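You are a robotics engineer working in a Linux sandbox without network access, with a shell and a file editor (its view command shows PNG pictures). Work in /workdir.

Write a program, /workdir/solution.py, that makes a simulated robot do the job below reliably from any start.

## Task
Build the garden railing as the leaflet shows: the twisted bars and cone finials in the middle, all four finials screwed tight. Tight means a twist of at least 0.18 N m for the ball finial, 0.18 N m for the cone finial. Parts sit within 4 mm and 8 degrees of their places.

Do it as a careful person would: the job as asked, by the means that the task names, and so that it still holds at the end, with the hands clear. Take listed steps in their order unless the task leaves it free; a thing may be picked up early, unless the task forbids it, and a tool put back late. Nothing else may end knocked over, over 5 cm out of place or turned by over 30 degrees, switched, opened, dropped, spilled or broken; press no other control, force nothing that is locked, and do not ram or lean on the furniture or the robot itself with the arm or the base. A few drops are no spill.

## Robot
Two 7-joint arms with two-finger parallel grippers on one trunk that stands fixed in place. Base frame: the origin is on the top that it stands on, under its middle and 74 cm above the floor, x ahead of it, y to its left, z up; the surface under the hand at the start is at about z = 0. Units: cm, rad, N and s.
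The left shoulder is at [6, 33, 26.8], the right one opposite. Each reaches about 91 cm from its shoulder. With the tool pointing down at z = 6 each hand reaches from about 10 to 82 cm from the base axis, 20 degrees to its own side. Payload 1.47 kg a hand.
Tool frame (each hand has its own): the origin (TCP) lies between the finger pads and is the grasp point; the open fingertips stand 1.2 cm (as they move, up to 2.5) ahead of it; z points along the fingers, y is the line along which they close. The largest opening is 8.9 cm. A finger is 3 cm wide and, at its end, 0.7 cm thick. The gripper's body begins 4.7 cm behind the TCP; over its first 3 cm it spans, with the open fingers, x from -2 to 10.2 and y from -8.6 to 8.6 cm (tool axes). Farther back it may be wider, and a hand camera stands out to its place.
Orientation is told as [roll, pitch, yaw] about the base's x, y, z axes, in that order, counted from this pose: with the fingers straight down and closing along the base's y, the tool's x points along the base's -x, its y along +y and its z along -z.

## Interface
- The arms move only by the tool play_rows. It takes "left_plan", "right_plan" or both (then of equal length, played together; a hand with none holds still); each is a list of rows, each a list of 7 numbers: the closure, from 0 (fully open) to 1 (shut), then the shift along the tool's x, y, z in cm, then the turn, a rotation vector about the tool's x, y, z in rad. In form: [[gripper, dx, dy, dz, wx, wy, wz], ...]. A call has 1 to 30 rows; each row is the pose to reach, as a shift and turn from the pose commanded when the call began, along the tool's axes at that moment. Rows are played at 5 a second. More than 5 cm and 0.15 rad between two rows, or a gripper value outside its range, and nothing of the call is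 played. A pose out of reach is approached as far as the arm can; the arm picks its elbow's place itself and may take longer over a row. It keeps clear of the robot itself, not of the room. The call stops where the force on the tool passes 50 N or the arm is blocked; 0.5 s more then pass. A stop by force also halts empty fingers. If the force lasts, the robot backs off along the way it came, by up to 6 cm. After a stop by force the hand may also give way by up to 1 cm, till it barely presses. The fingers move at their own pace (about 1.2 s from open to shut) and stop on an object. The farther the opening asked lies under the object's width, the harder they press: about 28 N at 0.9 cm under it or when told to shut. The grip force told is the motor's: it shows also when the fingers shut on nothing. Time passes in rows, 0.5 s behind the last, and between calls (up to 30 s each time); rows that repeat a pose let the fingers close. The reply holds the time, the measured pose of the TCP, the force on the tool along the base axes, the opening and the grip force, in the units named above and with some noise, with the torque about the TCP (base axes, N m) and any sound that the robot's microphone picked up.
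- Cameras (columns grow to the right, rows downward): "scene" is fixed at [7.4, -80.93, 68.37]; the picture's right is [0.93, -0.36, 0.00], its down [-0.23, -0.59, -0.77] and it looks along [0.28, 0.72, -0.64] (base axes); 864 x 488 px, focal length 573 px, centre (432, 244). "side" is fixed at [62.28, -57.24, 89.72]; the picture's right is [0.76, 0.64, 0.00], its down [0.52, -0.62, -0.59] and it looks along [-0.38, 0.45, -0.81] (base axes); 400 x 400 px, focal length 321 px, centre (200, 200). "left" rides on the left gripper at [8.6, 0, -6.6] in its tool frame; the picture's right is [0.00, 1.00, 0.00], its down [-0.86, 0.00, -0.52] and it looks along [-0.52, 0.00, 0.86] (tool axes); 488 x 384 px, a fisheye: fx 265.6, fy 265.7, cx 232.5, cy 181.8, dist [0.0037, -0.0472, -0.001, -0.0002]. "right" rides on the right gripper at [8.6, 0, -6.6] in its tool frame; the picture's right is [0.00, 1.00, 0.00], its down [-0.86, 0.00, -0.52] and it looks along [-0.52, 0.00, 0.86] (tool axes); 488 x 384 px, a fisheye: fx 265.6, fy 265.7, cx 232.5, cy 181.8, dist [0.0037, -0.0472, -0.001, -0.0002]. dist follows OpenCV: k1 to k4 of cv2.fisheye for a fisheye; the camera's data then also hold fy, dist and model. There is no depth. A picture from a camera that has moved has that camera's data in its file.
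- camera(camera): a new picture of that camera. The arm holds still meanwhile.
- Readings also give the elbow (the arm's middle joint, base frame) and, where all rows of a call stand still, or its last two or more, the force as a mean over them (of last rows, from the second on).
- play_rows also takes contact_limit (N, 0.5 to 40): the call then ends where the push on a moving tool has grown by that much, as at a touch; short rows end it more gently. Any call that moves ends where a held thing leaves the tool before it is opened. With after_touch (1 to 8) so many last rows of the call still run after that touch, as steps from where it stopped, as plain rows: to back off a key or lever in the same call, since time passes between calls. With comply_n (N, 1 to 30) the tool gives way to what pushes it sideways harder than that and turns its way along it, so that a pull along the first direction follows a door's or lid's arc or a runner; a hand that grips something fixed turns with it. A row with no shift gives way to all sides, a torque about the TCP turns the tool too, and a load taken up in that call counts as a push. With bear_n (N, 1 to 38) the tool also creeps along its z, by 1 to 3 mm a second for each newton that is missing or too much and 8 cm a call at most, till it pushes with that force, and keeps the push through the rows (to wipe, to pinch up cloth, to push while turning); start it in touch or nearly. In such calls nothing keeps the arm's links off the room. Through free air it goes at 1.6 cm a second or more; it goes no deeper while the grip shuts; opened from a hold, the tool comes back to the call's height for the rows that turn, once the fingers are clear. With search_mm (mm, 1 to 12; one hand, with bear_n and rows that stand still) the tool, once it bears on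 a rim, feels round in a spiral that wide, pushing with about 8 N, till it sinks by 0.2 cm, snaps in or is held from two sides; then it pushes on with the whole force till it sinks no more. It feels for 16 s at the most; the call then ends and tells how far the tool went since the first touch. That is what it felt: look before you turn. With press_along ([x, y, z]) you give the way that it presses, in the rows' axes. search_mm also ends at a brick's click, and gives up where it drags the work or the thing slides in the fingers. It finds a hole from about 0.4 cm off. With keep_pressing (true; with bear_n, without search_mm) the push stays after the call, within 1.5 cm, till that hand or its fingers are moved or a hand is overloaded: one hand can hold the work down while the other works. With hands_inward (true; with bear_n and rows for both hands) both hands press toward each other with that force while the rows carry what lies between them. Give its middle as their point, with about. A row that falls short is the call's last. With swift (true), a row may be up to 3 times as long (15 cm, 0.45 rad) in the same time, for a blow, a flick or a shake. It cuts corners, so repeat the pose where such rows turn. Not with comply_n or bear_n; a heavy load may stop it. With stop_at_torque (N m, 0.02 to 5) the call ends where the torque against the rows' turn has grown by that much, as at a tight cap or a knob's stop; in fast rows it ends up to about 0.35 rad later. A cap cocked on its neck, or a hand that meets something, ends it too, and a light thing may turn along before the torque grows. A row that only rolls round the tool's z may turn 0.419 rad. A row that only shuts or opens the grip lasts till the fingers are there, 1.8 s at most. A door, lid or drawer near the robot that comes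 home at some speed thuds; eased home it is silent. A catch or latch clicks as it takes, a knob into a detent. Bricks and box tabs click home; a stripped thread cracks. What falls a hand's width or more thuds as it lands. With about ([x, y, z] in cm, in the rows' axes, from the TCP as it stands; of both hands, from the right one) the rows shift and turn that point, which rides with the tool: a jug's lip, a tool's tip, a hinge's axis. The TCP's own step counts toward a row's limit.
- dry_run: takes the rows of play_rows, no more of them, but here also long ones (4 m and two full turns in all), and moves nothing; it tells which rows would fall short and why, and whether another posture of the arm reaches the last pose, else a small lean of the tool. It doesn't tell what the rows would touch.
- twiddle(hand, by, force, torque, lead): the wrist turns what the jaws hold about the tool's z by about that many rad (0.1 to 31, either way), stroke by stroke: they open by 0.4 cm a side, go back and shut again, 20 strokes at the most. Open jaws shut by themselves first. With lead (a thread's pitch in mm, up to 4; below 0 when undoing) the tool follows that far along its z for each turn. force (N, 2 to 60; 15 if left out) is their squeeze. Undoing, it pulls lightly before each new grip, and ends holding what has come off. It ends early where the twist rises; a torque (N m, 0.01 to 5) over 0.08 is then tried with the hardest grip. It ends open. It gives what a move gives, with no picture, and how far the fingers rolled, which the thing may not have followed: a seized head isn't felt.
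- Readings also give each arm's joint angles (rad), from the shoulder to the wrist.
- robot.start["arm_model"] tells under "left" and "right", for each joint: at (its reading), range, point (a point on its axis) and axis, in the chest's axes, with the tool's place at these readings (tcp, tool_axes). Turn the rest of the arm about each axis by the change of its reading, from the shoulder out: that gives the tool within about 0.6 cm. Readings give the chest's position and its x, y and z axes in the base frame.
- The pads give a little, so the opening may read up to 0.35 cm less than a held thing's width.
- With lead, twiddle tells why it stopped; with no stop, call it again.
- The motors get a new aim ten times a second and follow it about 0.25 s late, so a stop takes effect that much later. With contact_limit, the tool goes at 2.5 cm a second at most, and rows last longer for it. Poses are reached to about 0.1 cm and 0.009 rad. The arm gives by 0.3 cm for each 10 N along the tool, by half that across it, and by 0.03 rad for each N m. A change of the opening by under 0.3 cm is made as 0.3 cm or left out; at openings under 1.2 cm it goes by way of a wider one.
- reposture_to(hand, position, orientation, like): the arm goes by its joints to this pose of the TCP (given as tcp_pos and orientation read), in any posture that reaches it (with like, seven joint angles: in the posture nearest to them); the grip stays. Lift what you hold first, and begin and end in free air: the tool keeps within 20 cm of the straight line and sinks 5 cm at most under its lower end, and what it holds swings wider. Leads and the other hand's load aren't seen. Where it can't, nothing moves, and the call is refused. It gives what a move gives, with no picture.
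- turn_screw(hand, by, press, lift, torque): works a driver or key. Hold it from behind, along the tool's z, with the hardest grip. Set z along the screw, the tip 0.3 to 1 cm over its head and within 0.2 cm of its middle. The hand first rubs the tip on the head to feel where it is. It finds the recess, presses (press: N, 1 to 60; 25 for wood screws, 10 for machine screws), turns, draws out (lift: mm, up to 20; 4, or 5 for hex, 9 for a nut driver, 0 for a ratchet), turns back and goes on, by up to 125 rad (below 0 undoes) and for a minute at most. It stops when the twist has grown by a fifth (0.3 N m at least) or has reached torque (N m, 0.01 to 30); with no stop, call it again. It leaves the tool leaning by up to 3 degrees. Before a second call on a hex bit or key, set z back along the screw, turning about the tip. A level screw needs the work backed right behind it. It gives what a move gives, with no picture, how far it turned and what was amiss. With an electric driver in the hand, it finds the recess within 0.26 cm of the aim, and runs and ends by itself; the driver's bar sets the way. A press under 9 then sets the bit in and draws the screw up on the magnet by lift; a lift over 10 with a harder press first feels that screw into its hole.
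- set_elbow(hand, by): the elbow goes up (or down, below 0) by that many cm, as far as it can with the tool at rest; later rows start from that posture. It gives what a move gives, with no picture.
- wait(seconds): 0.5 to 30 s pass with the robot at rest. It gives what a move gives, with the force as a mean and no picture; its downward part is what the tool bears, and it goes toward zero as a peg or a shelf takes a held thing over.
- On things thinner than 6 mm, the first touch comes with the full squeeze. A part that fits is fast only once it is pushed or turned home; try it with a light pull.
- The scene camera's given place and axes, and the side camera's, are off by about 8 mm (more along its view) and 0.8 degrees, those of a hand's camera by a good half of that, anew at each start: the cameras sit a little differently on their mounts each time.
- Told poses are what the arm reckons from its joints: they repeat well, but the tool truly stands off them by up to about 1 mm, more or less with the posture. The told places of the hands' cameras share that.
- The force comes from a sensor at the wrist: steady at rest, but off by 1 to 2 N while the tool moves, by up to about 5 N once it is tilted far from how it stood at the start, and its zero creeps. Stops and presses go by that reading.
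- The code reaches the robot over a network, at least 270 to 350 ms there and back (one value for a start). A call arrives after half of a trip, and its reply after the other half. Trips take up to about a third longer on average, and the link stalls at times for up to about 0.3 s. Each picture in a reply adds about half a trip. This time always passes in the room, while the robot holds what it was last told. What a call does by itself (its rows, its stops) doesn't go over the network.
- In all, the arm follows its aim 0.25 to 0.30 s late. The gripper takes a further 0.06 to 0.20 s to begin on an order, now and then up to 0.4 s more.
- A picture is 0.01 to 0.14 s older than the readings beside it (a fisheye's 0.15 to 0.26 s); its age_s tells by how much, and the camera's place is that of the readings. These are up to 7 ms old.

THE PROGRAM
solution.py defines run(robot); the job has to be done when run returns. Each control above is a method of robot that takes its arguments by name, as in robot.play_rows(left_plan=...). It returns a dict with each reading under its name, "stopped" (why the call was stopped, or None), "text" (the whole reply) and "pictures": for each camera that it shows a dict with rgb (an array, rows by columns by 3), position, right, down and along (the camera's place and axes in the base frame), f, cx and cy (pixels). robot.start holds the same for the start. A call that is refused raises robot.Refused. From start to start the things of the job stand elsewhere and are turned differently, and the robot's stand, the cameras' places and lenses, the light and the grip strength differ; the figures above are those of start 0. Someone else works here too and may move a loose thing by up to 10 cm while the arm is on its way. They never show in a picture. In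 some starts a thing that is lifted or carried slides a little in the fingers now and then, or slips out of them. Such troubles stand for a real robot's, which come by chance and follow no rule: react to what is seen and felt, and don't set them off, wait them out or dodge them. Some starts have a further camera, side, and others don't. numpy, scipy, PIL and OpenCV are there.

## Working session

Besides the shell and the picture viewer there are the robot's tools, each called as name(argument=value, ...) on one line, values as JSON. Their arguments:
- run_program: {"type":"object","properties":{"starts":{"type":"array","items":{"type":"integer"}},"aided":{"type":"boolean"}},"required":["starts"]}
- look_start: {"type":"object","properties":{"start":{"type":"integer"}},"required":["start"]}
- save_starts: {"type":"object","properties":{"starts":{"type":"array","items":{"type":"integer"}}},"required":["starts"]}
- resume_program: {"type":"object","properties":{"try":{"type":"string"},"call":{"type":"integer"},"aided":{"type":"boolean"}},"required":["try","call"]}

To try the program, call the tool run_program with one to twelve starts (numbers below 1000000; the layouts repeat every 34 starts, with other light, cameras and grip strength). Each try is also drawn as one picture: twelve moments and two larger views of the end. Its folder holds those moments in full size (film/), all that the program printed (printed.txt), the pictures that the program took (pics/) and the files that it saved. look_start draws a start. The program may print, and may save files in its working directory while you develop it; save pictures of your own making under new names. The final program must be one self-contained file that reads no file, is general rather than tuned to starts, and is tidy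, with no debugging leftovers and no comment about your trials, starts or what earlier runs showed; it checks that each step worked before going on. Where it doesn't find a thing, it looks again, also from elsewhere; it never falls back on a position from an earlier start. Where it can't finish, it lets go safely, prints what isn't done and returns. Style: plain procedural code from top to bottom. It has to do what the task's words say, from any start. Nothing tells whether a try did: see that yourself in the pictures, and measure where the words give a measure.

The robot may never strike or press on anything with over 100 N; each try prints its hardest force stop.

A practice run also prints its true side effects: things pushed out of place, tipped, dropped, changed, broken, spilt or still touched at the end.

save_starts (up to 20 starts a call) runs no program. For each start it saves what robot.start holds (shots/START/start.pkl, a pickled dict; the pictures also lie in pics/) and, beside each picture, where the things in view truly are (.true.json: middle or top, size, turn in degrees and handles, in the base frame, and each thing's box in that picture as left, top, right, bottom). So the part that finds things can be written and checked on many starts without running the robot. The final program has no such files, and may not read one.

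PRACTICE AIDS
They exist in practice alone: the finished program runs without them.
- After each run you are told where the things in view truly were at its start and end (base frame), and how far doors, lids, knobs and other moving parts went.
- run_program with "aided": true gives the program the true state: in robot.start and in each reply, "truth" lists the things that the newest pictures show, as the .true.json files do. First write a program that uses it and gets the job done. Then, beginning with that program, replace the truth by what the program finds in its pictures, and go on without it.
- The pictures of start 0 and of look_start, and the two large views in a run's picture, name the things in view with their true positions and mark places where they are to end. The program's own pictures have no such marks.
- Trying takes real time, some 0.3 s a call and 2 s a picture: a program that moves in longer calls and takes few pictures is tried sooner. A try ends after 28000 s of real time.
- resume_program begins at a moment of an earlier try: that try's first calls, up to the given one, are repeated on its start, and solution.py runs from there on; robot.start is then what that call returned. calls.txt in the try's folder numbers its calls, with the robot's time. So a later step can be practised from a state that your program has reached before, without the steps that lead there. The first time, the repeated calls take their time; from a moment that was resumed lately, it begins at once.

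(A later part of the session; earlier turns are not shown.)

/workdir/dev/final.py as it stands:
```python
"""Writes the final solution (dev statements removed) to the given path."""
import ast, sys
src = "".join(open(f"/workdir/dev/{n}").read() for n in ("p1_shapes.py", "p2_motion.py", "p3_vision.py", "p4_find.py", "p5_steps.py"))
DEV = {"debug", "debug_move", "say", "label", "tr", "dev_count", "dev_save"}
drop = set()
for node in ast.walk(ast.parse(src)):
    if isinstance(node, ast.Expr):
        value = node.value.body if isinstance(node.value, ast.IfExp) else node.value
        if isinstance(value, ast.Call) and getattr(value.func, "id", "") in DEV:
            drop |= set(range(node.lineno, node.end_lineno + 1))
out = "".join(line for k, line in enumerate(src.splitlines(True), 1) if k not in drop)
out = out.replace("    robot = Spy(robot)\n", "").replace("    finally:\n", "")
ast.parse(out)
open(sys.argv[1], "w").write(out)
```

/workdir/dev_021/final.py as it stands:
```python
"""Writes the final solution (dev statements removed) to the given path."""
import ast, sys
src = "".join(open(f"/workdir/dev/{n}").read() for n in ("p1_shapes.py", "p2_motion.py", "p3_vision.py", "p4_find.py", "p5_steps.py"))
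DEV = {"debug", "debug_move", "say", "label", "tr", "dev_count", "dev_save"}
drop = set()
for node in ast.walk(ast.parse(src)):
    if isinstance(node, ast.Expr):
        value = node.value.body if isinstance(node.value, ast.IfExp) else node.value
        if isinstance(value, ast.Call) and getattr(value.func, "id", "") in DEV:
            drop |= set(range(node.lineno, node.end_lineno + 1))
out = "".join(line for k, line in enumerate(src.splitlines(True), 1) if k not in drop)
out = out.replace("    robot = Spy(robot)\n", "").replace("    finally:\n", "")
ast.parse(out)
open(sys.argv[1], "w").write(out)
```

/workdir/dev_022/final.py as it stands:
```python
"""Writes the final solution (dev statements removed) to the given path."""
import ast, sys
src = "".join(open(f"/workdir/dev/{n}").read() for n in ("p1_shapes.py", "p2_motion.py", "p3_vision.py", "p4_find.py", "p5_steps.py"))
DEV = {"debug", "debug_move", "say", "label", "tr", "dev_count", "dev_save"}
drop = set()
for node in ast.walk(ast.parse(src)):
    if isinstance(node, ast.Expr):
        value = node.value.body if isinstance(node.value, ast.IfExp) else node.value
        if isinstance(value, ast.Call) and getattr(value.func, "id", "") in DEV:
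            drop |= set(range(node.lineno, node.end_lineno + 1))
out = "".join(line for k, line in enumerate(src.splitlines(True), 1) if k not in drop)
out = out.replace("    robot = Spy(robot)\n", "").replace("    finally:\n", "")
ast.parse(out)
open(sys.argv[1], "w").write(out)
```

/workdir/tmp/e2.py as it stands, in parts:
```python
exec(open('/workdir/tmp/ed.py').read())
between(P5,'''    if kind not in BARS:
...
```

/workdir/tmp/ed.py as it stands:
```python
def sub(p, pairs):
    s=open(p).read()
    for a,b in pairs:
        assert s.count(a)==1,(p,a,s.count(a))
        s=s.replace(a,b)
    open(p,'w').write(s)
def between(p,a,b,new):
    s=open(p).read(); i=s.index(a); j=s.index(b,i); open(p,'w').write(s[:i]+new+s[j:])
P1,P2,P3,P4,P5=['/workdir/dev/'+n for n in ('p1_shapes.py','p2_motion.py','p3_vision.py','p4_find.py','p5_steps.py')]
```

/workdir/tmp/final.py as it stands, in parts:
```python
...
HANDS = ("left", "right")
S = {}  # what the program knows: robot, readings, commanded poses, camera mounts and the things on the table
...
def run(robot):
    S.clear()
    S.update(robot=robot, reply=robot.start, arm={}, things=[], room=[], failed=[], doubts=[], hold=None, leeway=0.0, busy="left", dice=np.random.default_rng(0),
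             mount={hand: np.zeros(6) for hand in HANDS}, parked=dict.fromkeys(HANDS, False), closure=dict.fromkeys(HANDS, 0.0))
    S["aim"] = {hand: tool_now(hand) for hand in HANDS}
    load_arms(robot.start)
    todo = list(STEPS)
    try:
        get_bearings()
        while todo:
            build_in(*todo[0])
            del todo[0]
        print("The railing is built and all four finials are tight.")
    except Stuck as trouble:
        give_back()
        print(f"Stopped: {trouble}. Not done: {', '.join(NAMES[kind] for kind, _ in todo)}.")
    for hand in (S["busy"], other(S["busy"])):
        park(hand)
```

```bash
cd /workdir && cat dev/p3_vision.py; cat tmp/lint.py
```

```text
# ---------------------------------------------------------------- pictures and outline fits

def make_view(picture, hand=None):
    left, _, right = np.linalg.svd(np.array([picture["right"], picture["down"], picture["along"]], float).T)
    view = {key: np.asarray(picture[key]).tolist() for key in ("f", "fy", "cx", "cy", "dist") if key in picture}
    view.update(hand=hand, told=pose(picture["position"], left @ right))
    view["eye"] = view["told"]
    view["image"] = cv2.GaussianBlur(np.float32(picture["rgb"]), (0, 0), 0.6)
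    view["free"] = np.ones(view["image"].shape[:2], np.uint8)
    if hand:
        view.update(tool=tool_now(hand), gap=gap_now(hand), joints={each: joints_now(each) for each in HANDS})
        remount(view)
    return view


def remount(view):
    """Applies the hand's camera correction and masks the gripper and the dark corners of the lens."""
    view["eye"] = nudged(view["told"], S["mount"][view["hand"]])
    rows, columns = np.indices(view["free"].shape)
    lit = np.hypot(columns - view["cx"], rows - view["cy"]) < 0.96 * view["f"]
    gripper = [(shape([*finger_solids(view["gap"]), PALM]), view["tool"])]
    view["free"] = np.uint8(lit & ~covered(view, gripper, 5 if S["mount"][view["hand"]].any() else 31))


def look(hand):
    return make_view(S["robot"].camera(camera=hand)["pictures"][hand], hand)


def project(view, points):
    local = (points - view["eye"][:3, 3]) @ view["eye"][:3, :3]
    if "dist" in view:
        radius = np.maximum(np.hypot(local[..., 0], local[..., 1]), 1e-9)
        angle = np.arctan2(radius, local[..., 2])
        square, k = np.minimum(angle, 1.2) ** 2, view["dist"]
        scale = angle * (1 + square * (k[0] + square * (k[1] + square * (k[2] + square * k[3])))) / radius
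    else:
        scale = 1 / np.maximum(local[..., 2], 1e-3)
    return np.stack([view["f"] * local[..., 0] * scale + view["cx"],
                     view.get("fy", view["f"]) * local[..., 1] * scale + view["cy"]], -1)


def rays(view, pixels):
    plane = (np.asarray(pixels, float) - (view["cx"], view["cy"])) / (view["f"], view.get("fy", view["f"]))
    radius = np.maximum(np.linalg.norm(plane, axis=-1), 1e-9)
    angle = np.arctan(radius)
    if "dist" in view:
        k = view["dist"]
        for _ in range(8):
            square = np.minimum(angle, 1.2) ** 2
            angle = radius / (1 + square * (k[0] + square * (k[1] + square * (k[2] + square * k[3]))))
    local = np.concatenate([plane * (np.sin(angle) / radius)[..., None], np.cos(angle)[..., None]], -1)
    return local @ view["eye"][:3, :3].T


def sample(image, pixels):
    pixels = np.float32(np.clip(pixels, -1e4, 1e4))
    return cv2.remap(image, pixels[..., 0], pixels[..., 1], cv2.INTER_LINEAR, borderMode=cv2.BORDER_CONSTANT)


def hull(view, points, index):
    """The corners of a convex solid that make its outline, in order."""
    out = points[index] - view["eye"][:3, 3]
    ahead = out.mean(0) / norm(out.mean(0))
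    if (out @ ahead).min() < 0.2 or ahead @ view["eye"][:3, 2] < 0.05:
        return None
    right = np.cross(view["eye"][:3, 1], ahead)
    flat = np.stack([out @ right, out @ np.cross(ahead, right)], 1) / (out @ ahead)[:, None]
    return index[cv2.convexHull(np.float32(flat * 1000), returnPoints=False).ravel()]


def silhouette(view, points, model, zoom=1, hulls=None):
    mask = np.zeros(np.array(view["free"].shape) * zoom, np.uint8)
    shares = np.linspace(0, 1, 7)[None, :-1, None]
    for corners in hulls or [hull(view, points, index) for index in model["solids"]]:
        if corners is not None:
            line = points[corners][:, None] * (1 - shares) + points[np.roll(corners, -1)][:, None] * shares
            polygon = np.clip((project(view, line.reshape(-1, 3)) + 0.5) * zoom - 0.5, -1e4, 1e4)
            cv2.fillPoly(mask, [np.int32(np.round(polygon * 16))], 1, cv2.LINE_8, 4)
    return mask


def covered(view, parts, margin=5):
    """The picture's pixels on or next to the given (shape, pose) pairs."""
    mask = np.zeros_like(view["free"])
    for model, frame in parts:
        mask |= silhouette(view, apply(frame, model["points"]), model)
    return cv2.dilate(mask, np.ones((margin, margin), np.uint8)) > 0


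def without(view, parts):
    return dict(view, free=np.uint8((view["free"] > 0) & ~covered(view, parts)))


def stations(view, points, loop, step):
    """Evenly spaced places round a loop of corners: (corner, next corner, share, pixel, outward normal)."""
    after = np.roll(loop, -1)
    lengths = np.clip(np.linalg.norm(project(view, points[loop]) - project(view, points[after]), axis=1), 1e-6, 600)
    ends = np.r_[0, np.cumsum(lengths)]
    marks = np.arange(step / 2, ends[-1], step)
    k = np.searchsorted(ends, marks) - 1
    first, second, share = loop[k], after[k], ((marks - ends[k]) / lengths[k])[:, None]
    places = points[first] + (points[second] - points[first]) * share
    pixels = project(view, places)
    tangent = project(view, places + (points[second] - points[first]) * 1e-3) - pixels
    return first, second, share, pixels, tangent[:, ::-1] * (1, -1) / np.maximum(np.hypot(*tangent.T), 1e-12)[:, None]


def within(polygon, pixels, margin):
    return np.array([cv2.pointPolygonTest(polygon, tuple(map(float, pixel)), True) > margin for pixel in pixels], bool)


def outline(view, points, model, step=2.5):
    """Stations on the visible outline and hole rims, each with the colour that rises outward across its edge."""
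    hulls = [hull(view, points, index) for index in model["solids"]]
    pieces = [stations(view, points, corners, step) for corners in hulls if corners is not None]
    if not sum(len(piece[0]) for piece in pieces):
        return None
    marks = [np.concatenate(column) for column in zip(*pieces)]
    outside = marks[3][:, None] + marks[4][:, None] * np.array([[1.2], [3.0]])
    seen = sample(silhouette(view, points, model, 2, hulls), outside * 2 + 0.5).max(1) == 0
    pieces = [(*marks, model["colours"][marks[0]] * seen[:, None])]
    for rim, lower in model["holes"]:
        mouth = np.float32(project(view, points[rim]))
        if cv2.contourArea(mouth, True) > -8:
            continue
        marks, sign = stations(view, points, rim[::-1], step * 0.6), 1
        if lower is not None:
            sign = np.where(within(np.float32(project(view, points[lower])), marks[3], 0), -1, 1)[:, None]
            below = stations(view, points, lower[::-1], step * 0.6)
            pieces.append((*below, -model["colours"][below[0]] * within(mouth, below[3], 1)[:, None]))
        pieces.append((*marks, model["colours"][marks[0]] * sign))
    marks = [np.concatenate(column) for column in zip(*pieces)]
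    seen = marks[5].any(1) & (sample(view["free"], marks[3][:, None] + marks[4][:, None] * np.array([[-2.0], [3.0]])).min(1) > 0)
    return [column[seen] for column in marks] if seen.any() else None


def edge_offsets(view, pixels, normal, colours, reach):
    """How far along each normal the picture's edge lies, and how clear it is (0 to 1)."""
    offsets = np.arange(-reach - 2, reach + 2.01, 0.5)
    profile = sample(view["image"], pixels[:, None] + normal[:, None] * offsets[:, None])
    warmth = (profile[..., 0] - profile[..., 2]) / (profile[..., 0] + profile[..., 2] + 12)
    warmer = np.clip((warmth[:, 6:] - warmth[:, :-6]) / 0.08, 0, 1)
    rise, offsets = profile[:, 4:-2] - profile[:, 2:-4], offsets[3:-3]
    slope = np.einsum("nkc,nc->nk", rise, colours[:, :3]) + np.linalg.norm(rise, axis=2) * (colours[:, 3:4] + colours[:, 4:] * warmer)
    peaks = (slope[:, 1:-1] >= slope[:, 2:]) & (slope[:, 1:-1] >= slope[:, :-2])
    score = slope[:, 1:-1] * np.exp(-0.5 * (offsets[1:-1] / reach) ** 2) * peaks
    k, rows = score.argmax(1) + 1, np.arange(len(score))
    before, peak, after = slope[rows, k - 1], slope[rows, k], slope[rows, k + 1]
    fine = np.clip(0.5 * (before - after) / np.minimum(before - 2 * peak + after, -1e-6), -1, 1)
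    return offsets[k] + 0.5 * fine, np.clip(peak / 10, 0, 1) * (score.max(1) > 2.5)


def fit(arrange, spread, reaches=(8, 5, 3, 2, 2), swell=1e-5):
    """Finds the numbers x for which arrange(x), a list of (view, shape, pose), matches the pictures' edges.

    spread says how far each number may be from zero, and swell by how many pixels the outline may show wider or narrower.
    Returns x and the share of the outline that lies on edges.
    """
    spread = np.r_[spread, swell]
    x, quality = np.zeros(len(spread)), 0.0
    for reach in reaches:
        found = []
        for k, (view, model, frame) in enumerate(arrange(x[:-1])):
            marks = outline(view, apply(frame, model["points"]), model)
            if marks:
                first, second, share, pixels, normal, colours = marks
                offset, weight = edge_offsets(view, pixels, normal, colours, reach)
                own = model["points"][first] * (1 - share) + model["points"][second] * share
                found.append((k, own, normal, (pixels * normal).sum(1) + offset, first <= model["solids"][-1][-1], weight))
        if sum(len(entry[1]) for entry in found) < 8:
            return x[:-1], 0.0

        def misses(numbers):
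            scene = arrange(numbers[:-1])
            return np.concatenate([(project(scene[k][0], apply(scene[k][2], own)) * normal).sum(1) + numbers[-1] * outer - edge
                                   for k, own, normal, edge, outer, _ in found])

        clear, miss = np.concatenate([entry[5] for entry in found]), misses(x)
        jacobian = np.stack([(misses(x + unit * 1e-4) - miss) / 1e-4 for unit in np.eye(len(x))], 1)
        step = np.zeros(len(x))
        for width in (reach, reach / 2, reach / 3, reach / 4, reach / 4):
            weight = clear / (1 + ((miss + jacobian @ step) / width) ** 2) ** 2
            step = -np.linalg.solve(jacobian.T @ (jacobian * weight[:, None]) + np.diag(spread ** -2),
                                    jacobian.T @ (weight * miss) + x / spread ** 2)
        x += step
        quality = float(np.mean((abs(miss + jacobian @ step) < 0.9) & (clear > 0)))
    return x[:-1], quality


def fit_pose(views, model, guess, spread, reaches=(8, 5, 3, 2, 2), about=None):
    """Fits a thing that stands still; spread is along and round the axes of the pose about (its own, if left out)."""
    about = guess if about is None else about
    own = inverse(about) @ guess
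    x, quality = fit(lambda x: [(view, model, nudged(about, x) @ own) for view in views],
                     np.maximum(spread, 1e-5), reaches, model["swell"])
    return nudged(about, x) @ own, quality


def facing(point, distance, yaw, pitch=0.0, roll=0.0, right=0.0, down=-0.1):
    """The tool pose from which the camera sees the point at this distance and at this place in its picture."""
    tool = tool_pose((0, 0, 0), yaw, pitch, roll)
    eye = tool @ LENS
    direction = eye[:3, :3] @ (np.tan(right), np.tan(down), 1)
    return shifted(tool, point - direction / norm(direction) * distance - eye[:3, 3])
import ast,builtins,sys
src=open('/workdir/solution.py').read(); t=ast.parse(src)
top=set(dir(builtins))
for n in t.body:
    for m in ([n] if isinstance(n,(ast.FunctionDef,ast.ClassDef)) else []): top.add(m.name)
    if isinstance(n,(ast.Import,ast.ImportFrom)): top|={a.asname or a.name for a in n.names}
    if isinstance(n,ast.Assign): top|={x.id for tg in n.targets for x in ast.walk(tg) if isinstance(x,ast.Name)}
used=set()
for n in t.body:
    if isinstance(n,ast.FunctionDef):
        loc={a.arg for x in ast.walk(n) if isinstance(x,ast.arguments) for a in x.args+x.kwonlyargs+[y for y in (x.vararg,x.kwarg) if y]}|{x.id for x in ast.walk(n) if isinstance(x,ast.Name) and isinstance(x.ctx,ast.Store)}|{x.name for x in ast.walk(n) if isinstance(x,(ast.FunctionDef,ast.ExceptHandler)) and x.name}
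        for x in ast.walk(n):
            if isinstance(x,ast.Name) and isinstance(x.ctx,ast.Load) and x.id not in loc|top: print('undefined',n.name,x.id)
        sh=(loc-{n.name})&{m.name for m in t.body if isinstance(m,ast.FunctionDef)}
        for name in sh:
            if any(isinstance(c,ast.Call) and isinstance(c.func,ast.Name) and c.func.id==name for c in ast.walk(n)): print('SHADOW+CALL',n.name,name)
            elif '-v' in sys.argv: print('shadow',n.name,name)
used={x.id for x in ast.walk(t) if isinstance(x,ast.Name) and isinstance(x.ctx,ast.Load)}
print('unused',sorted(top-set(dir(builtins))-used-{'run'}), 'longest',max(map(len,src.split('\n'))),'lines',src.count('\n'))
```

```bash
cd /workdir && cat > tmp/e3.py <<'EOF'
exec(open('/workdir/tmp/ed.py').read())
sub(P5,[('''    S.update(robot=robot, reply=robot.start, arm={}, things=[], room=[], failed=[], doubts=[], hold=None, leeway=0.0, busy="left", dice=np.random.default_rng(0),
             mount={hand: np.zeros(6) for hand in HANDS}, parked=dict.fromkeys(HANDS, False), closure=dict.fromkeys(HANDS, 0.0))
''','''    S.update(robot=robot, reply=robot.start, arm={}, things=[], room=[], failed=[], tried=[], doubts=[], hold=None,
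             leeway=0.0, busy="left", dice=np.random.default_rng(0), mount={hand: np.zeros(6) for hand in HANDS},
             parked=dict.fromkeys(HANDS, False), closure=dict.fromkeys(HANDS, 0.0))
''')])
EOF
python3 tmp/e3.py; python3 dev/final.py solution.py && python3 tmp/lint.py && cat > tmp/lint2.py <<'EOF'
import ast
src=open('/workdir/solution.py').read(); t=ast.parse(src)
for n in ast.walk(t):
    if isinstance(n,ast.FunctionDef):
        st={x.id for x in ast.walk(n) if isinstance(x,ast.Name) and isinstance(x.ctx,ast.Store)}|{a.arg for a in n.args.args}|{x.name for x in ast.walk(n) if isinstance(x,ast.ExceptHandler) and x.name}
        ld={x.id for x in ast.walk(n) if isinstance(x,ast.Name) and isinstance(x.ctx,ast.Load)}
        u=st-ld-{'_'}
        if u: print(n.name,u)
import collections
L=src.split('\n'); print(collections.Counter(min(len(l)//10*10,160) for l in L if len(l)>110))
for k,l in enumerate(L,1):
    if len(l)>130: print(k,len(l),l)
EOF
python3 tmp/lint2.py
```

```text
unused [] longest 147 lines 2496
find_parts {'score'}
Counter({110: 105, 120: 72, 130: 24, 140: 4})
202 147 MIDDLES = {"foot": 0, "block": 0, "leaflet": 0, "twisted": 8, "plain": 8, "straight": 0.4, "scrolled": 0.4, "knuckle": 1.5, "ball": 2, "cone": 2.1}
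395 131     arm = [(pose(centre), (0, 0, 0), radius + margin) for centre, radius in zip([*centres[0], shoulder(other(hand))], [*radii, 7])]
545 133         pull = np.clip(far - np.sqrt(max(60 ** 2 - max(height - 2, 0) ** 2, 400)) - 6, 0, rise) if far > 30 else -min(30 - far, rise)
554 133     return [next(((tops[k], passed[k, -1]) for k in row if good[k]), None) for row in np.arange(len(tops)).reshape(len(heights), -1)]
572 131     """A clear way to a posture: up, across by the joints, down. Returns the top of the way up and the postures across, or None."""
604 137         reply = keep(S["robot"].reposture_to(hand=hand, position=places[-1].tolist(), orientation=angles.tolist(), like=joints.tolist()))
803 134     slope = np.einsum("nkc,nc->nk", rise, colours[:, :3]) + np.linalg.norm(rise, axis=2) * (colours[:, 3:4] + colours[:, 4:] * warmer)
1037 146     return (abs(points[..., 0] - (far - 10) / 2) < (far + 10) / 2 - margin) & (points[..., 1] > right + margin) & (points[..., 1] < left - margin)
1152 131     doubt = anyhow * (0.09 if kind == "straight" else 0.03) + 0.15 * max(sunk - 0.15, 0) + max(0.45 - shown(views, kind, frame), 0)
1271 134         scores = on - np.maximum(*beside) - np.maximum(0.4 - points[..., 2].min(1), 0) - 0.15 * abs(ways[:, 2]) - unlikeliness(points)
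1373 131         shows = quality > 0.45 + 0.08 * doubted(kind, frame) and overlap(nearest_views(views, frame[:3, 3], 4), kind, frame) > 0.13
1458 134             views += view_from(hand, [(tool_pose((x, side * y, 42), side * (yaw + more), 0.1), abs(more)) for more in (0, 0.3, -0.3)])
1472 142             views += view_from(hand, [(facing(middle, distance, bearing + side * (yaw + more), pitch, roll, right), abs(more) + distance / 10)
1502 135             yaws = sorted(side + np.array([0, 0.5, -0.5, 1, -1]), key=lambda yaw: not open_to((facing(middle, 24, yaw) @ LENS)[:3, 3]))
1616 133 TURNING_TIPS = {"cone": 21.0, "ball": 21.9}  # height of the fingertips while they spin a finial; at a ball they pass over the scroll
1647 133             tools = [grip_on(apply(own, (0, 0, height)), own[:3, :3] @ turn((0, tilt, 0)) @ DOWNWARD, width, bite) for own in turned]
1648 132             ways.append({"helds": [inverse(tool) @ own for tool, own in zip(tools, turned)], "tools": tools, "cost": 4 * abs(tilt)})
1673 133         piece = (level(rectangle(1.2, 0.4), 0)[:, [2, 0, 1]] if kind in RAILS else level(rectangle(0.65, 0.65), 0)) @ frame[:3, :3].T
1676 131     leans = [(0, 0), (0.5, 0), (-0.5, 0), (0, 0.3), (0, -0.3), (0, 0.6), (0, -0.6), (0.9, 0), *product((0.5, -0.5), (0.35, -0.35))]
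1729 136         tool = max([frame @ flat_pose(0, 0, 0, spin) @ inverse(held) for spin in spins(1 + lying(frame))], key=lambda tool: -tool[2, 2])
1754 141                 sure = all((rough or best["room"] > 0.55) and not best["flip"] and not failures(hand, best) for best in (takes[0], gives[0]))
1788 139     good = [take["frame"] for plan in plans for take in plan["takes"] if plan["score"] - plan["takes"][0]["score"] + take["score"] > least]
1865 135         tool = tool_pose(middle + offset * along + top * UP + 0.4 * way, heading(way) + yaw, pitch, roll) @ pose((0, 0, -tip_ahead(0)))
1912 137     grip = raised(grip, max(0.13 - apply(grip, level(rectangle(1.5, plan["width"] / 2 + 0.7), tip_ahead(plan["width"])))[:, 2].min(), 0))
2089 135             fits.append((quality - 0.01 * slid - min(0.3 * abs(swung), 0.09), x + (0, 0, -slid, 0, swung, 0), nudged(start, x) @ back))
```

```bash
cd /workdir && rm -rf tmp/pre_wrap && mkdir tmp/pre_wrap && cp dev/p[1-5]_*.py tmp/pre_wrap/ && for f in dev/p[1-5]_*.py; do awk -v f=$(basename $f | cut -c1-2) 'length>120 && $0 !~ /^ *(debug|say|tr)\(/ {print f":"NR": "$0}' $f; done
```

```text
p1:176:     pin = [prism(circle(PIN_RADIUS, 16), BAR_BODY, BAR_LENGTH - 1), prism(circle(PIN_RADIUS, 20), BAR_LENGTH - 1, BAR_LENGTH)]
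p1:181:         "open fingers": shape([piece * (1, side, 1) for piece in finger for side in (1, -1)], (), [IRON] * 4 + [MIRROR] * 2),
p1:202: MIDDLES = {"foot": 0, "block": 0, "leaflet": 0, "twisted": 8, "plain": 8, "straight": 0.4, "scrolled": 0.4, "knuckle": 1.5, "ball": 2, "cone": 2.1}
p2:67:     """Elbow-up postures for the goals, with the upper arm's roll held at the swivel, or else the forearm's at the flip."""
p2:70:     wrist, now = goals[:, :3, 3] - 20 * goals[:, :3, 2] - shoulder(hand), chain(hand, joints)[2][:, :3, 3] - shoulder(hand)
p2:99:                for out, back, radius, xs in ((0.35, 0.35, 0.36, (-1.2, -0.4, 0.4, 1.2)), (0.35, 1.1, 0.4, (-1.15, 0, 1.15)),
p2:139:             (pose(base * (1, 1, 0) + (0.9, 0, 0)), (0, 0, 3), 7.7), (pose(base * (1, 1, 0) + (-7, 0, 3.5)), (2, 1, 1), 1.5)]
p2:163:     arm = [(pose(centre), (0, 0, 0), radius + margin) for centre, radius in zip([*centres[0], shoulder(other(hand))], [*radii, 7])]
p2:196:     floor lowers the table for the fingers; leeway lets the arm come nearer to itself, where the robot keeps it clear anyway.
p2:221:     options = [dict(option, cost=option["cost"] + 4 * count) for option, count in zip(options, counts) if count < GIVE_UP]
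p2:314:         pull = np.clip(far - np.sqrt(max(60 ** 2 - max(height - 2, 0) ** 2, 400)) - 6, 0, rise) if far > 30 else -min(30 - far, rise)
p2:323:     return [next(((tops[k], passed[k, -1]) for k in row if good[k]), None) for row in np.arange(len(tops)).reshape(len(heights), -1)]
p2:341:     """A clear way to a posture: up, across by the joints, down. Returns the top of the way up and the postures across, or None."""
p2:373:         reply = keep(S["robot"].reposture_to(hand=hand, position=places[-1].tolist(), orientation=angles.tolist(), like=joints.tolist()))
p2:379:     return not reply["stopped"] and np.linalg.norm(chain(hand, joints_now(hand)[None])[0][0] - points[-1], axis=1).max() < 7
p2:386:         way = next(filter(None, (route(hand, option["joints"], goal, load, attempt > 0, stray) for stray in (0, 6, 12))), None)
p2:406:     return not len(poses) or "every row is in reach" in S["robot"].dry_run(**{f"{hand}_plan": rows_for(hand, poses)})["text"]
p3:135:     seen = marks[5].any(1) & (sample(view["free"], marks[3][:, None] + marks[4][:, None] * np.array([[-2.0], [3.0]])).min(1) > 0)
p3:146:     slope = np.einsum("nkc,nc->nk", rise, colours[:, :3]) + np.linalg.norm(rise, axis=2) * (colours[:, 3:4] + colours[:, 4:] * warmer)
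p3:158:     spread says how far each number may be from zero, and swell by how many pixels the outline may show wider or narrower.
p3:171:                 found.append((k, own, normal, (pixels * normal).sum(1) + offset, first <= model["solids"][-1][-1], weight))
p3:177:             return np.concatenate([(project(scene[k][0], apply(scene[k][2], own)) * normal).sum(1) + numbers[-1] * outer - edge
p4:23:     return [thing for thing in S["things"] if thing["pose"] is not None and not any(thing is left_out for left_out in things)]
p4:77:                 *[("paper", z, rectangle(0.5, 1.2, x, 0.7 * z - 9.5), -0.1) for z in (4, 9, 20) for x in (-22.2, 22.2)]],
p4:95:         copper, brass = np.clip((red - yellow / 4 - 0.07) / 0.12, 0, 1), np.clip((yellow - 1.3 * red - 0.12) / 0.15, 0, 1)
p4:116:     hidden = cv2.resize(np.uint8((sight @ out.T > limits).any(-1)), view["free"].shape[::-1], interpolation=cv2.INTER_NEAREST)
p4:152:     fine = cv2.fillPoly(np.zeros(np.array(size) * 3, np.float32), [np.int32(np.round((corners * 3 + 1) * 16))], 1, cv2.LINE_8, 4)
p4:165:         score = sum(cv2.filter2D(chart(*key), -1, kernel, borderType=cv2.BORDER_CONSTANT) for key, kernel in kernels.items())
p4:174:     return (abs(points[..., 0] - (far - 10) / 2) < (far + 10) / 2 - margin) & (points[..., 1] > right + margin) & (points[..., 1] < left - margin)
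p4:181:     for axis, band, start, step in ((0, slice(90, 270), 120, 1), (1, slice(40, 160), 110, -1), (1, slice(40, 160), 250, 1)):
p4:225:     return sum((mask & view["free"]).sum() for mask, view in zip(masks, views)) / (sum(mask.sum() for mask in masks) + 1)
p4:281:     """Fits a part anew. Returns (score, kind, pose); a part that does not rest flat on the table scores a little less."""
p4:289:     doubt = anyhow * (0.09 if kind == "straight" else 0.03) + 0.15 * max(sunk - 0.15, 0) + max(0.45 - shown(views, kind, frame), 0)
p4:330:                  for end in (1, -1)[:1 + (along[2] < 0.8)] for reach in (6, 8) for spin in (0, 0.8)[:1 + (along[2] > 0.8)]]
p4:364:         values = cv2.GaussianBlur(chart(tint, height) * np.minimum(chart("seen", height) + 0.3, 1), (0, 0), 1.2) * allowed
p4:384:     return map_coordinates(volume, ((points - (*CORNER, LEVELS[0])) / (CELL, CELL, 1)).T, order=1, mode="nearest").mean(0)
p4:388:     """How far rows of points along long parts are from resting: sunk into other things, off the table, or touching nothing."""
p4:390:     return 0.5 * ((room < 0) | ~on_table(points, 2)).mean(-1) + 0.12 * np.maximum(np.minimum(room.min(-1) - 1.2, low - 1.8), 0)
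p4:396:     seeds = (*CORNER, LEVELS[0]) + (CELL, CELL, 1) * np.argwhere((volume > 0.45) & (volume - cv2.blur(volume, (11, 11)) > 0.2))
p4:410:         scores = on - np.maximum(*beside) - np.maximum(0.4 - points[..., 2].min(1), 0) - 0.15 * abs(ways[:, 2]) - unlikeliness(points)
p4:440:             finds.append(as_find(identify_round(kinds, spot, views_for(kinds[0], spot, views, besides() + sure(finds)))))
p4:475:     allotments = [[best_of(find["fits"], kind) for find, kind in zip(finds, order)] for order in permutations(slots, len(finds))]
p4:515:         shows = quality > 0.45 + 0.08 * doubted(kind, frame) and overlap(nearest_views(views, frame[:3, 3], 4), kind, frame) > 0.13
p4:531:         frames = {hand: shifted(nudged(start, (x[0], x[1], 0, 0, 0, x[2])), side * x[3:6]) for hand, side in zip(HANDS, (1, -1))}
p4:534:         return [(dict(view, eye=nudged(view["told"], mounts[view["hand"]])), model, frame) for view, model, frame in scene]
p4:589:         ranked = choose(hand, [{"path": [tool], "cost": cost} for tool, cost in tools], OPEN, alone=True, stances=STANCES[:1])
p4:604:             views += view_from(hand, [(tool_pose((x, side * y, 42), side * (yaw + more), 0.1), abs(more)) for more in (0, 0.3, -0.3)])
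p4:617:         for yaw, pitch, roll, right in ((0.9, 0.5, 0, 0.35), (0.9, -0.1, 0, -0.3), (2.3, 0.3, 0.35, 0), (3.7, 0.55, 0, -0.3),
p4:619:             views += view_from(hand, [(facing(middle, distance, bearing + side * (yaw + more), pitch, roll, right), abs(more) + distance / 10)
p4:650:             yaws = sorted(side + np.array([0, 0.5, -0.5, 1, -1]), key=lambda yaw: not open_to((facing(middle, 24, yaw) @ LENS)[:3, 3]))
p4:656:     """Makes sure of these finds from close by, and does so with the missing parts. Returns the views, with the new ones."""
p4:735:     S["clutter"] = np.maximum(iron_volume([without(over_table(unblocked(view)), drawn(besides())) for view in high]) - 0.3, 0)
p4:741:     share = overlap(views_for(kind, middle_of(kind, frame), [unblocked(view) for view in views], besides(thing)), kind, frame)
p5:13:     "twisted": (12.85, 1.2, 0.63), "plain": (12.85, 1.2, 0.63), "straight": (0.4, 2.4, 1.0), "scrolled": (0.4, 2.4, 1.0),
p5:17: TURNING_TIPS = {"cone": 21.0, "ball": 21.9}  # height of the fingertips while they spin a finial; at a ball they pass over the scroll
p5:40:     """Ways to hold a part so that it can be seated or stood up: tool poses, and for each the part's pose in the tool frame."""
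p5:48:             tools = [grip_on(apply(own, (0, 0, height)), own[:3, :3] @ turn((0, tilt, 0)) @ DOWNWARD, width, bite) for own in turned]
p5:49:             ways.append({"helds": [inverse(tool) @ own for tool, own in zip(tools, turned)], "tools": tools, "cost": 4 * abs(tilt)})
p5:59:                 ways.append({"helds": [own @ flat_pose(0, 0, 0, heading(own[1, :2]) - np.pi / 2)], "tools": [tool], "cost": cost})
p5:74:         piece = (level(rectangle(1.2, 0.4), 0)[:, [2, 0, 1]] if kind in RAILS else level(rectangle(0.65, 0.65), 0)) @ frame[:3, :3].T
p5:77:     leans = [(0, 0), (0.5, 0), (-0.5, 0), (0, 0.3), (0, -0.3), (0, 0.6), (0, -0.6), (0.9, 0), *product((0.5, -0.5), (0.35, -0.35))]
p5:78:     for (offset, aside, yaw, slope, cost), (pitch, roll), bite, play_room in product(starts, leans, (1.0, 0.5), (2.6, 1.1)):
p5:81:         point = middle_of(kind, frame) + offset * axis + aside * axes[:, 0] + (across.max() + across.min()) / 2 * axes[:, 1]
p5:86:         cost += 2 * abs(pitch) + 4 * abs(roll) + 2 * (pitch > 0.6) + (bite < 1) + 1.5 * (play_room < 2) - 2 * min(room - 1, 0)
p5:98:     """Tool poses from which the seat under this pose shows on either side of the held part, and a bar's end against the table."""
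p5:127:     """Tool paths that set a held part down at one of the (pose, cost) places; a steep tool leaves it leaning a little."""
p5:130:         tool = max([frame @ flat_pose(0, 0, 0, spin) @ inverse(held) for spin in spins(1 + lying(frame))], key=lambda tool: -tool[2, 2])
p5:131:         extra = max(lean(tool @ pose(axes=DOWNWARD)) - (1.12 if tool[2, 0] > 0.3 else 0.56 if tool[2, 0] < -0.3 else 0.8), 0)
p5:136:             options.append({"path": [raised(tool, 4), tool @ pose((0, 0, -4)), tool], "cost": cost + 5 * extra, "frame": frame})
p5:141:     """Hands and holds with which the thing can be taken at one of the (pose, cost) places, and delivered; best first."""
p5:155:                 sure = all((rough or best["room"] > 0.55) and not best["flip"] and not failures(hand, best) for best in (takes[0], gives[0]))
p5:157:                                   score=takes[0]["score"] + gives[0]["score"] - hold["cost"] - 0.5 * (hand != S["busy"])))
p5:168:     spots = np.array([(a, b, 1.5) for a in np.arange(14, min(far, 80) - 8, 4) for b in np.arange(right + 10, left - 9, 4)])
p5:187:     plans = plan_carry(thing, [(frame, 0) for frame, _ in places[::12 if symmetric else 1]], deliveries) if places else []
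p5:189:     good = [take["frame"] for plan in plans for take in plan["takes"] if plan["score"] - plan["takes"][0]["score"] + take["score"] > least]
p5:195:     """The pose of a part on the table with its middle over the origin: a rail rolled, or another part tilted, by the angle."""
p5:196:     return grounded(kind, pose(axes=turn((angle, 0, 0) if kind in RAILS else (0, angle, 0))) @ pose((0, 0, -MIDDLES[kind])))
p5:215:         rest, landing = tipped(kind, min(POSTURES[kind], key=lambda tilt: abs(tilt - lean(frame)))), tipped(kind, lean(frame))
p5:229:     return (box_distance([box for part in (S["foot"], *built()) for box in boxes_of(part)], body[:, :3]) - body[:, 3]).min() < 0.5
p5:266:         tool = tool_pose(middle + offset * along + top * UP + 0.4 * way, heading(way) + yaw, pitch, roll) @ pose((0, 0, -tip_ahead(0)))
p5:275:     """Fits the thing in a close picture. It has to show as thought, unless it has been found there for the second time."""
p5:316:     grip = raised(grip, max(0.13 - apply(grip, level(rectangle(1.5, plan["width"] / 2 + 0.7), tip_ahead(plan["width"])))[:, 2].min(), 0))
p5:395:     ranked = [option for hand in HANDS for option in choose(hand, drags(thing), 0, skip=[thing, *of_kind("rest")], alone=True)]
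p5:401:             if slide(hand, first, step=0.5, contact_limit=3) or slide(hand, raised(first, -1.5), step=0.15, contact_limit=3):
p5:475:     """Shifts the held part till its foot is over the spot at this height. Returns whether it touched something before."""
p5:498:             fits.append((quality - 0.01 * slid - min(0.3 * abs(swung), 0.09), x + (0, 0, -slid, 0, swung, 0), nudged(start, x) @ back))
p5:564:     A ball finial comes down a little farther in, and only then moves over: its foot is as wide as the scroll leaves room.
p5:584:     """Touches the rim of the seat with the part, a little off its middle, to learn how low the part is in the fingers."""
p5:639:     chance = sum(weight * np.exp(-0.5 * (spots ** 2).sum(2) / spread ** 2) for weight, spread in ((1, 0.07), (0.06, 0.16)))
p5:713:         tool = tool_pose(seat[:3, 3] + offset * inward(seat) + (tips + tip_ahead(width)) * UP, heading(foot()[:3, 0]) + yaw)
p5:723:                 slide(hand, raised(S["aim"][hand], option["path"][1][2, 3] - tool_now(hand)[2, 3]), step=0.1, contact_limit=5)
```

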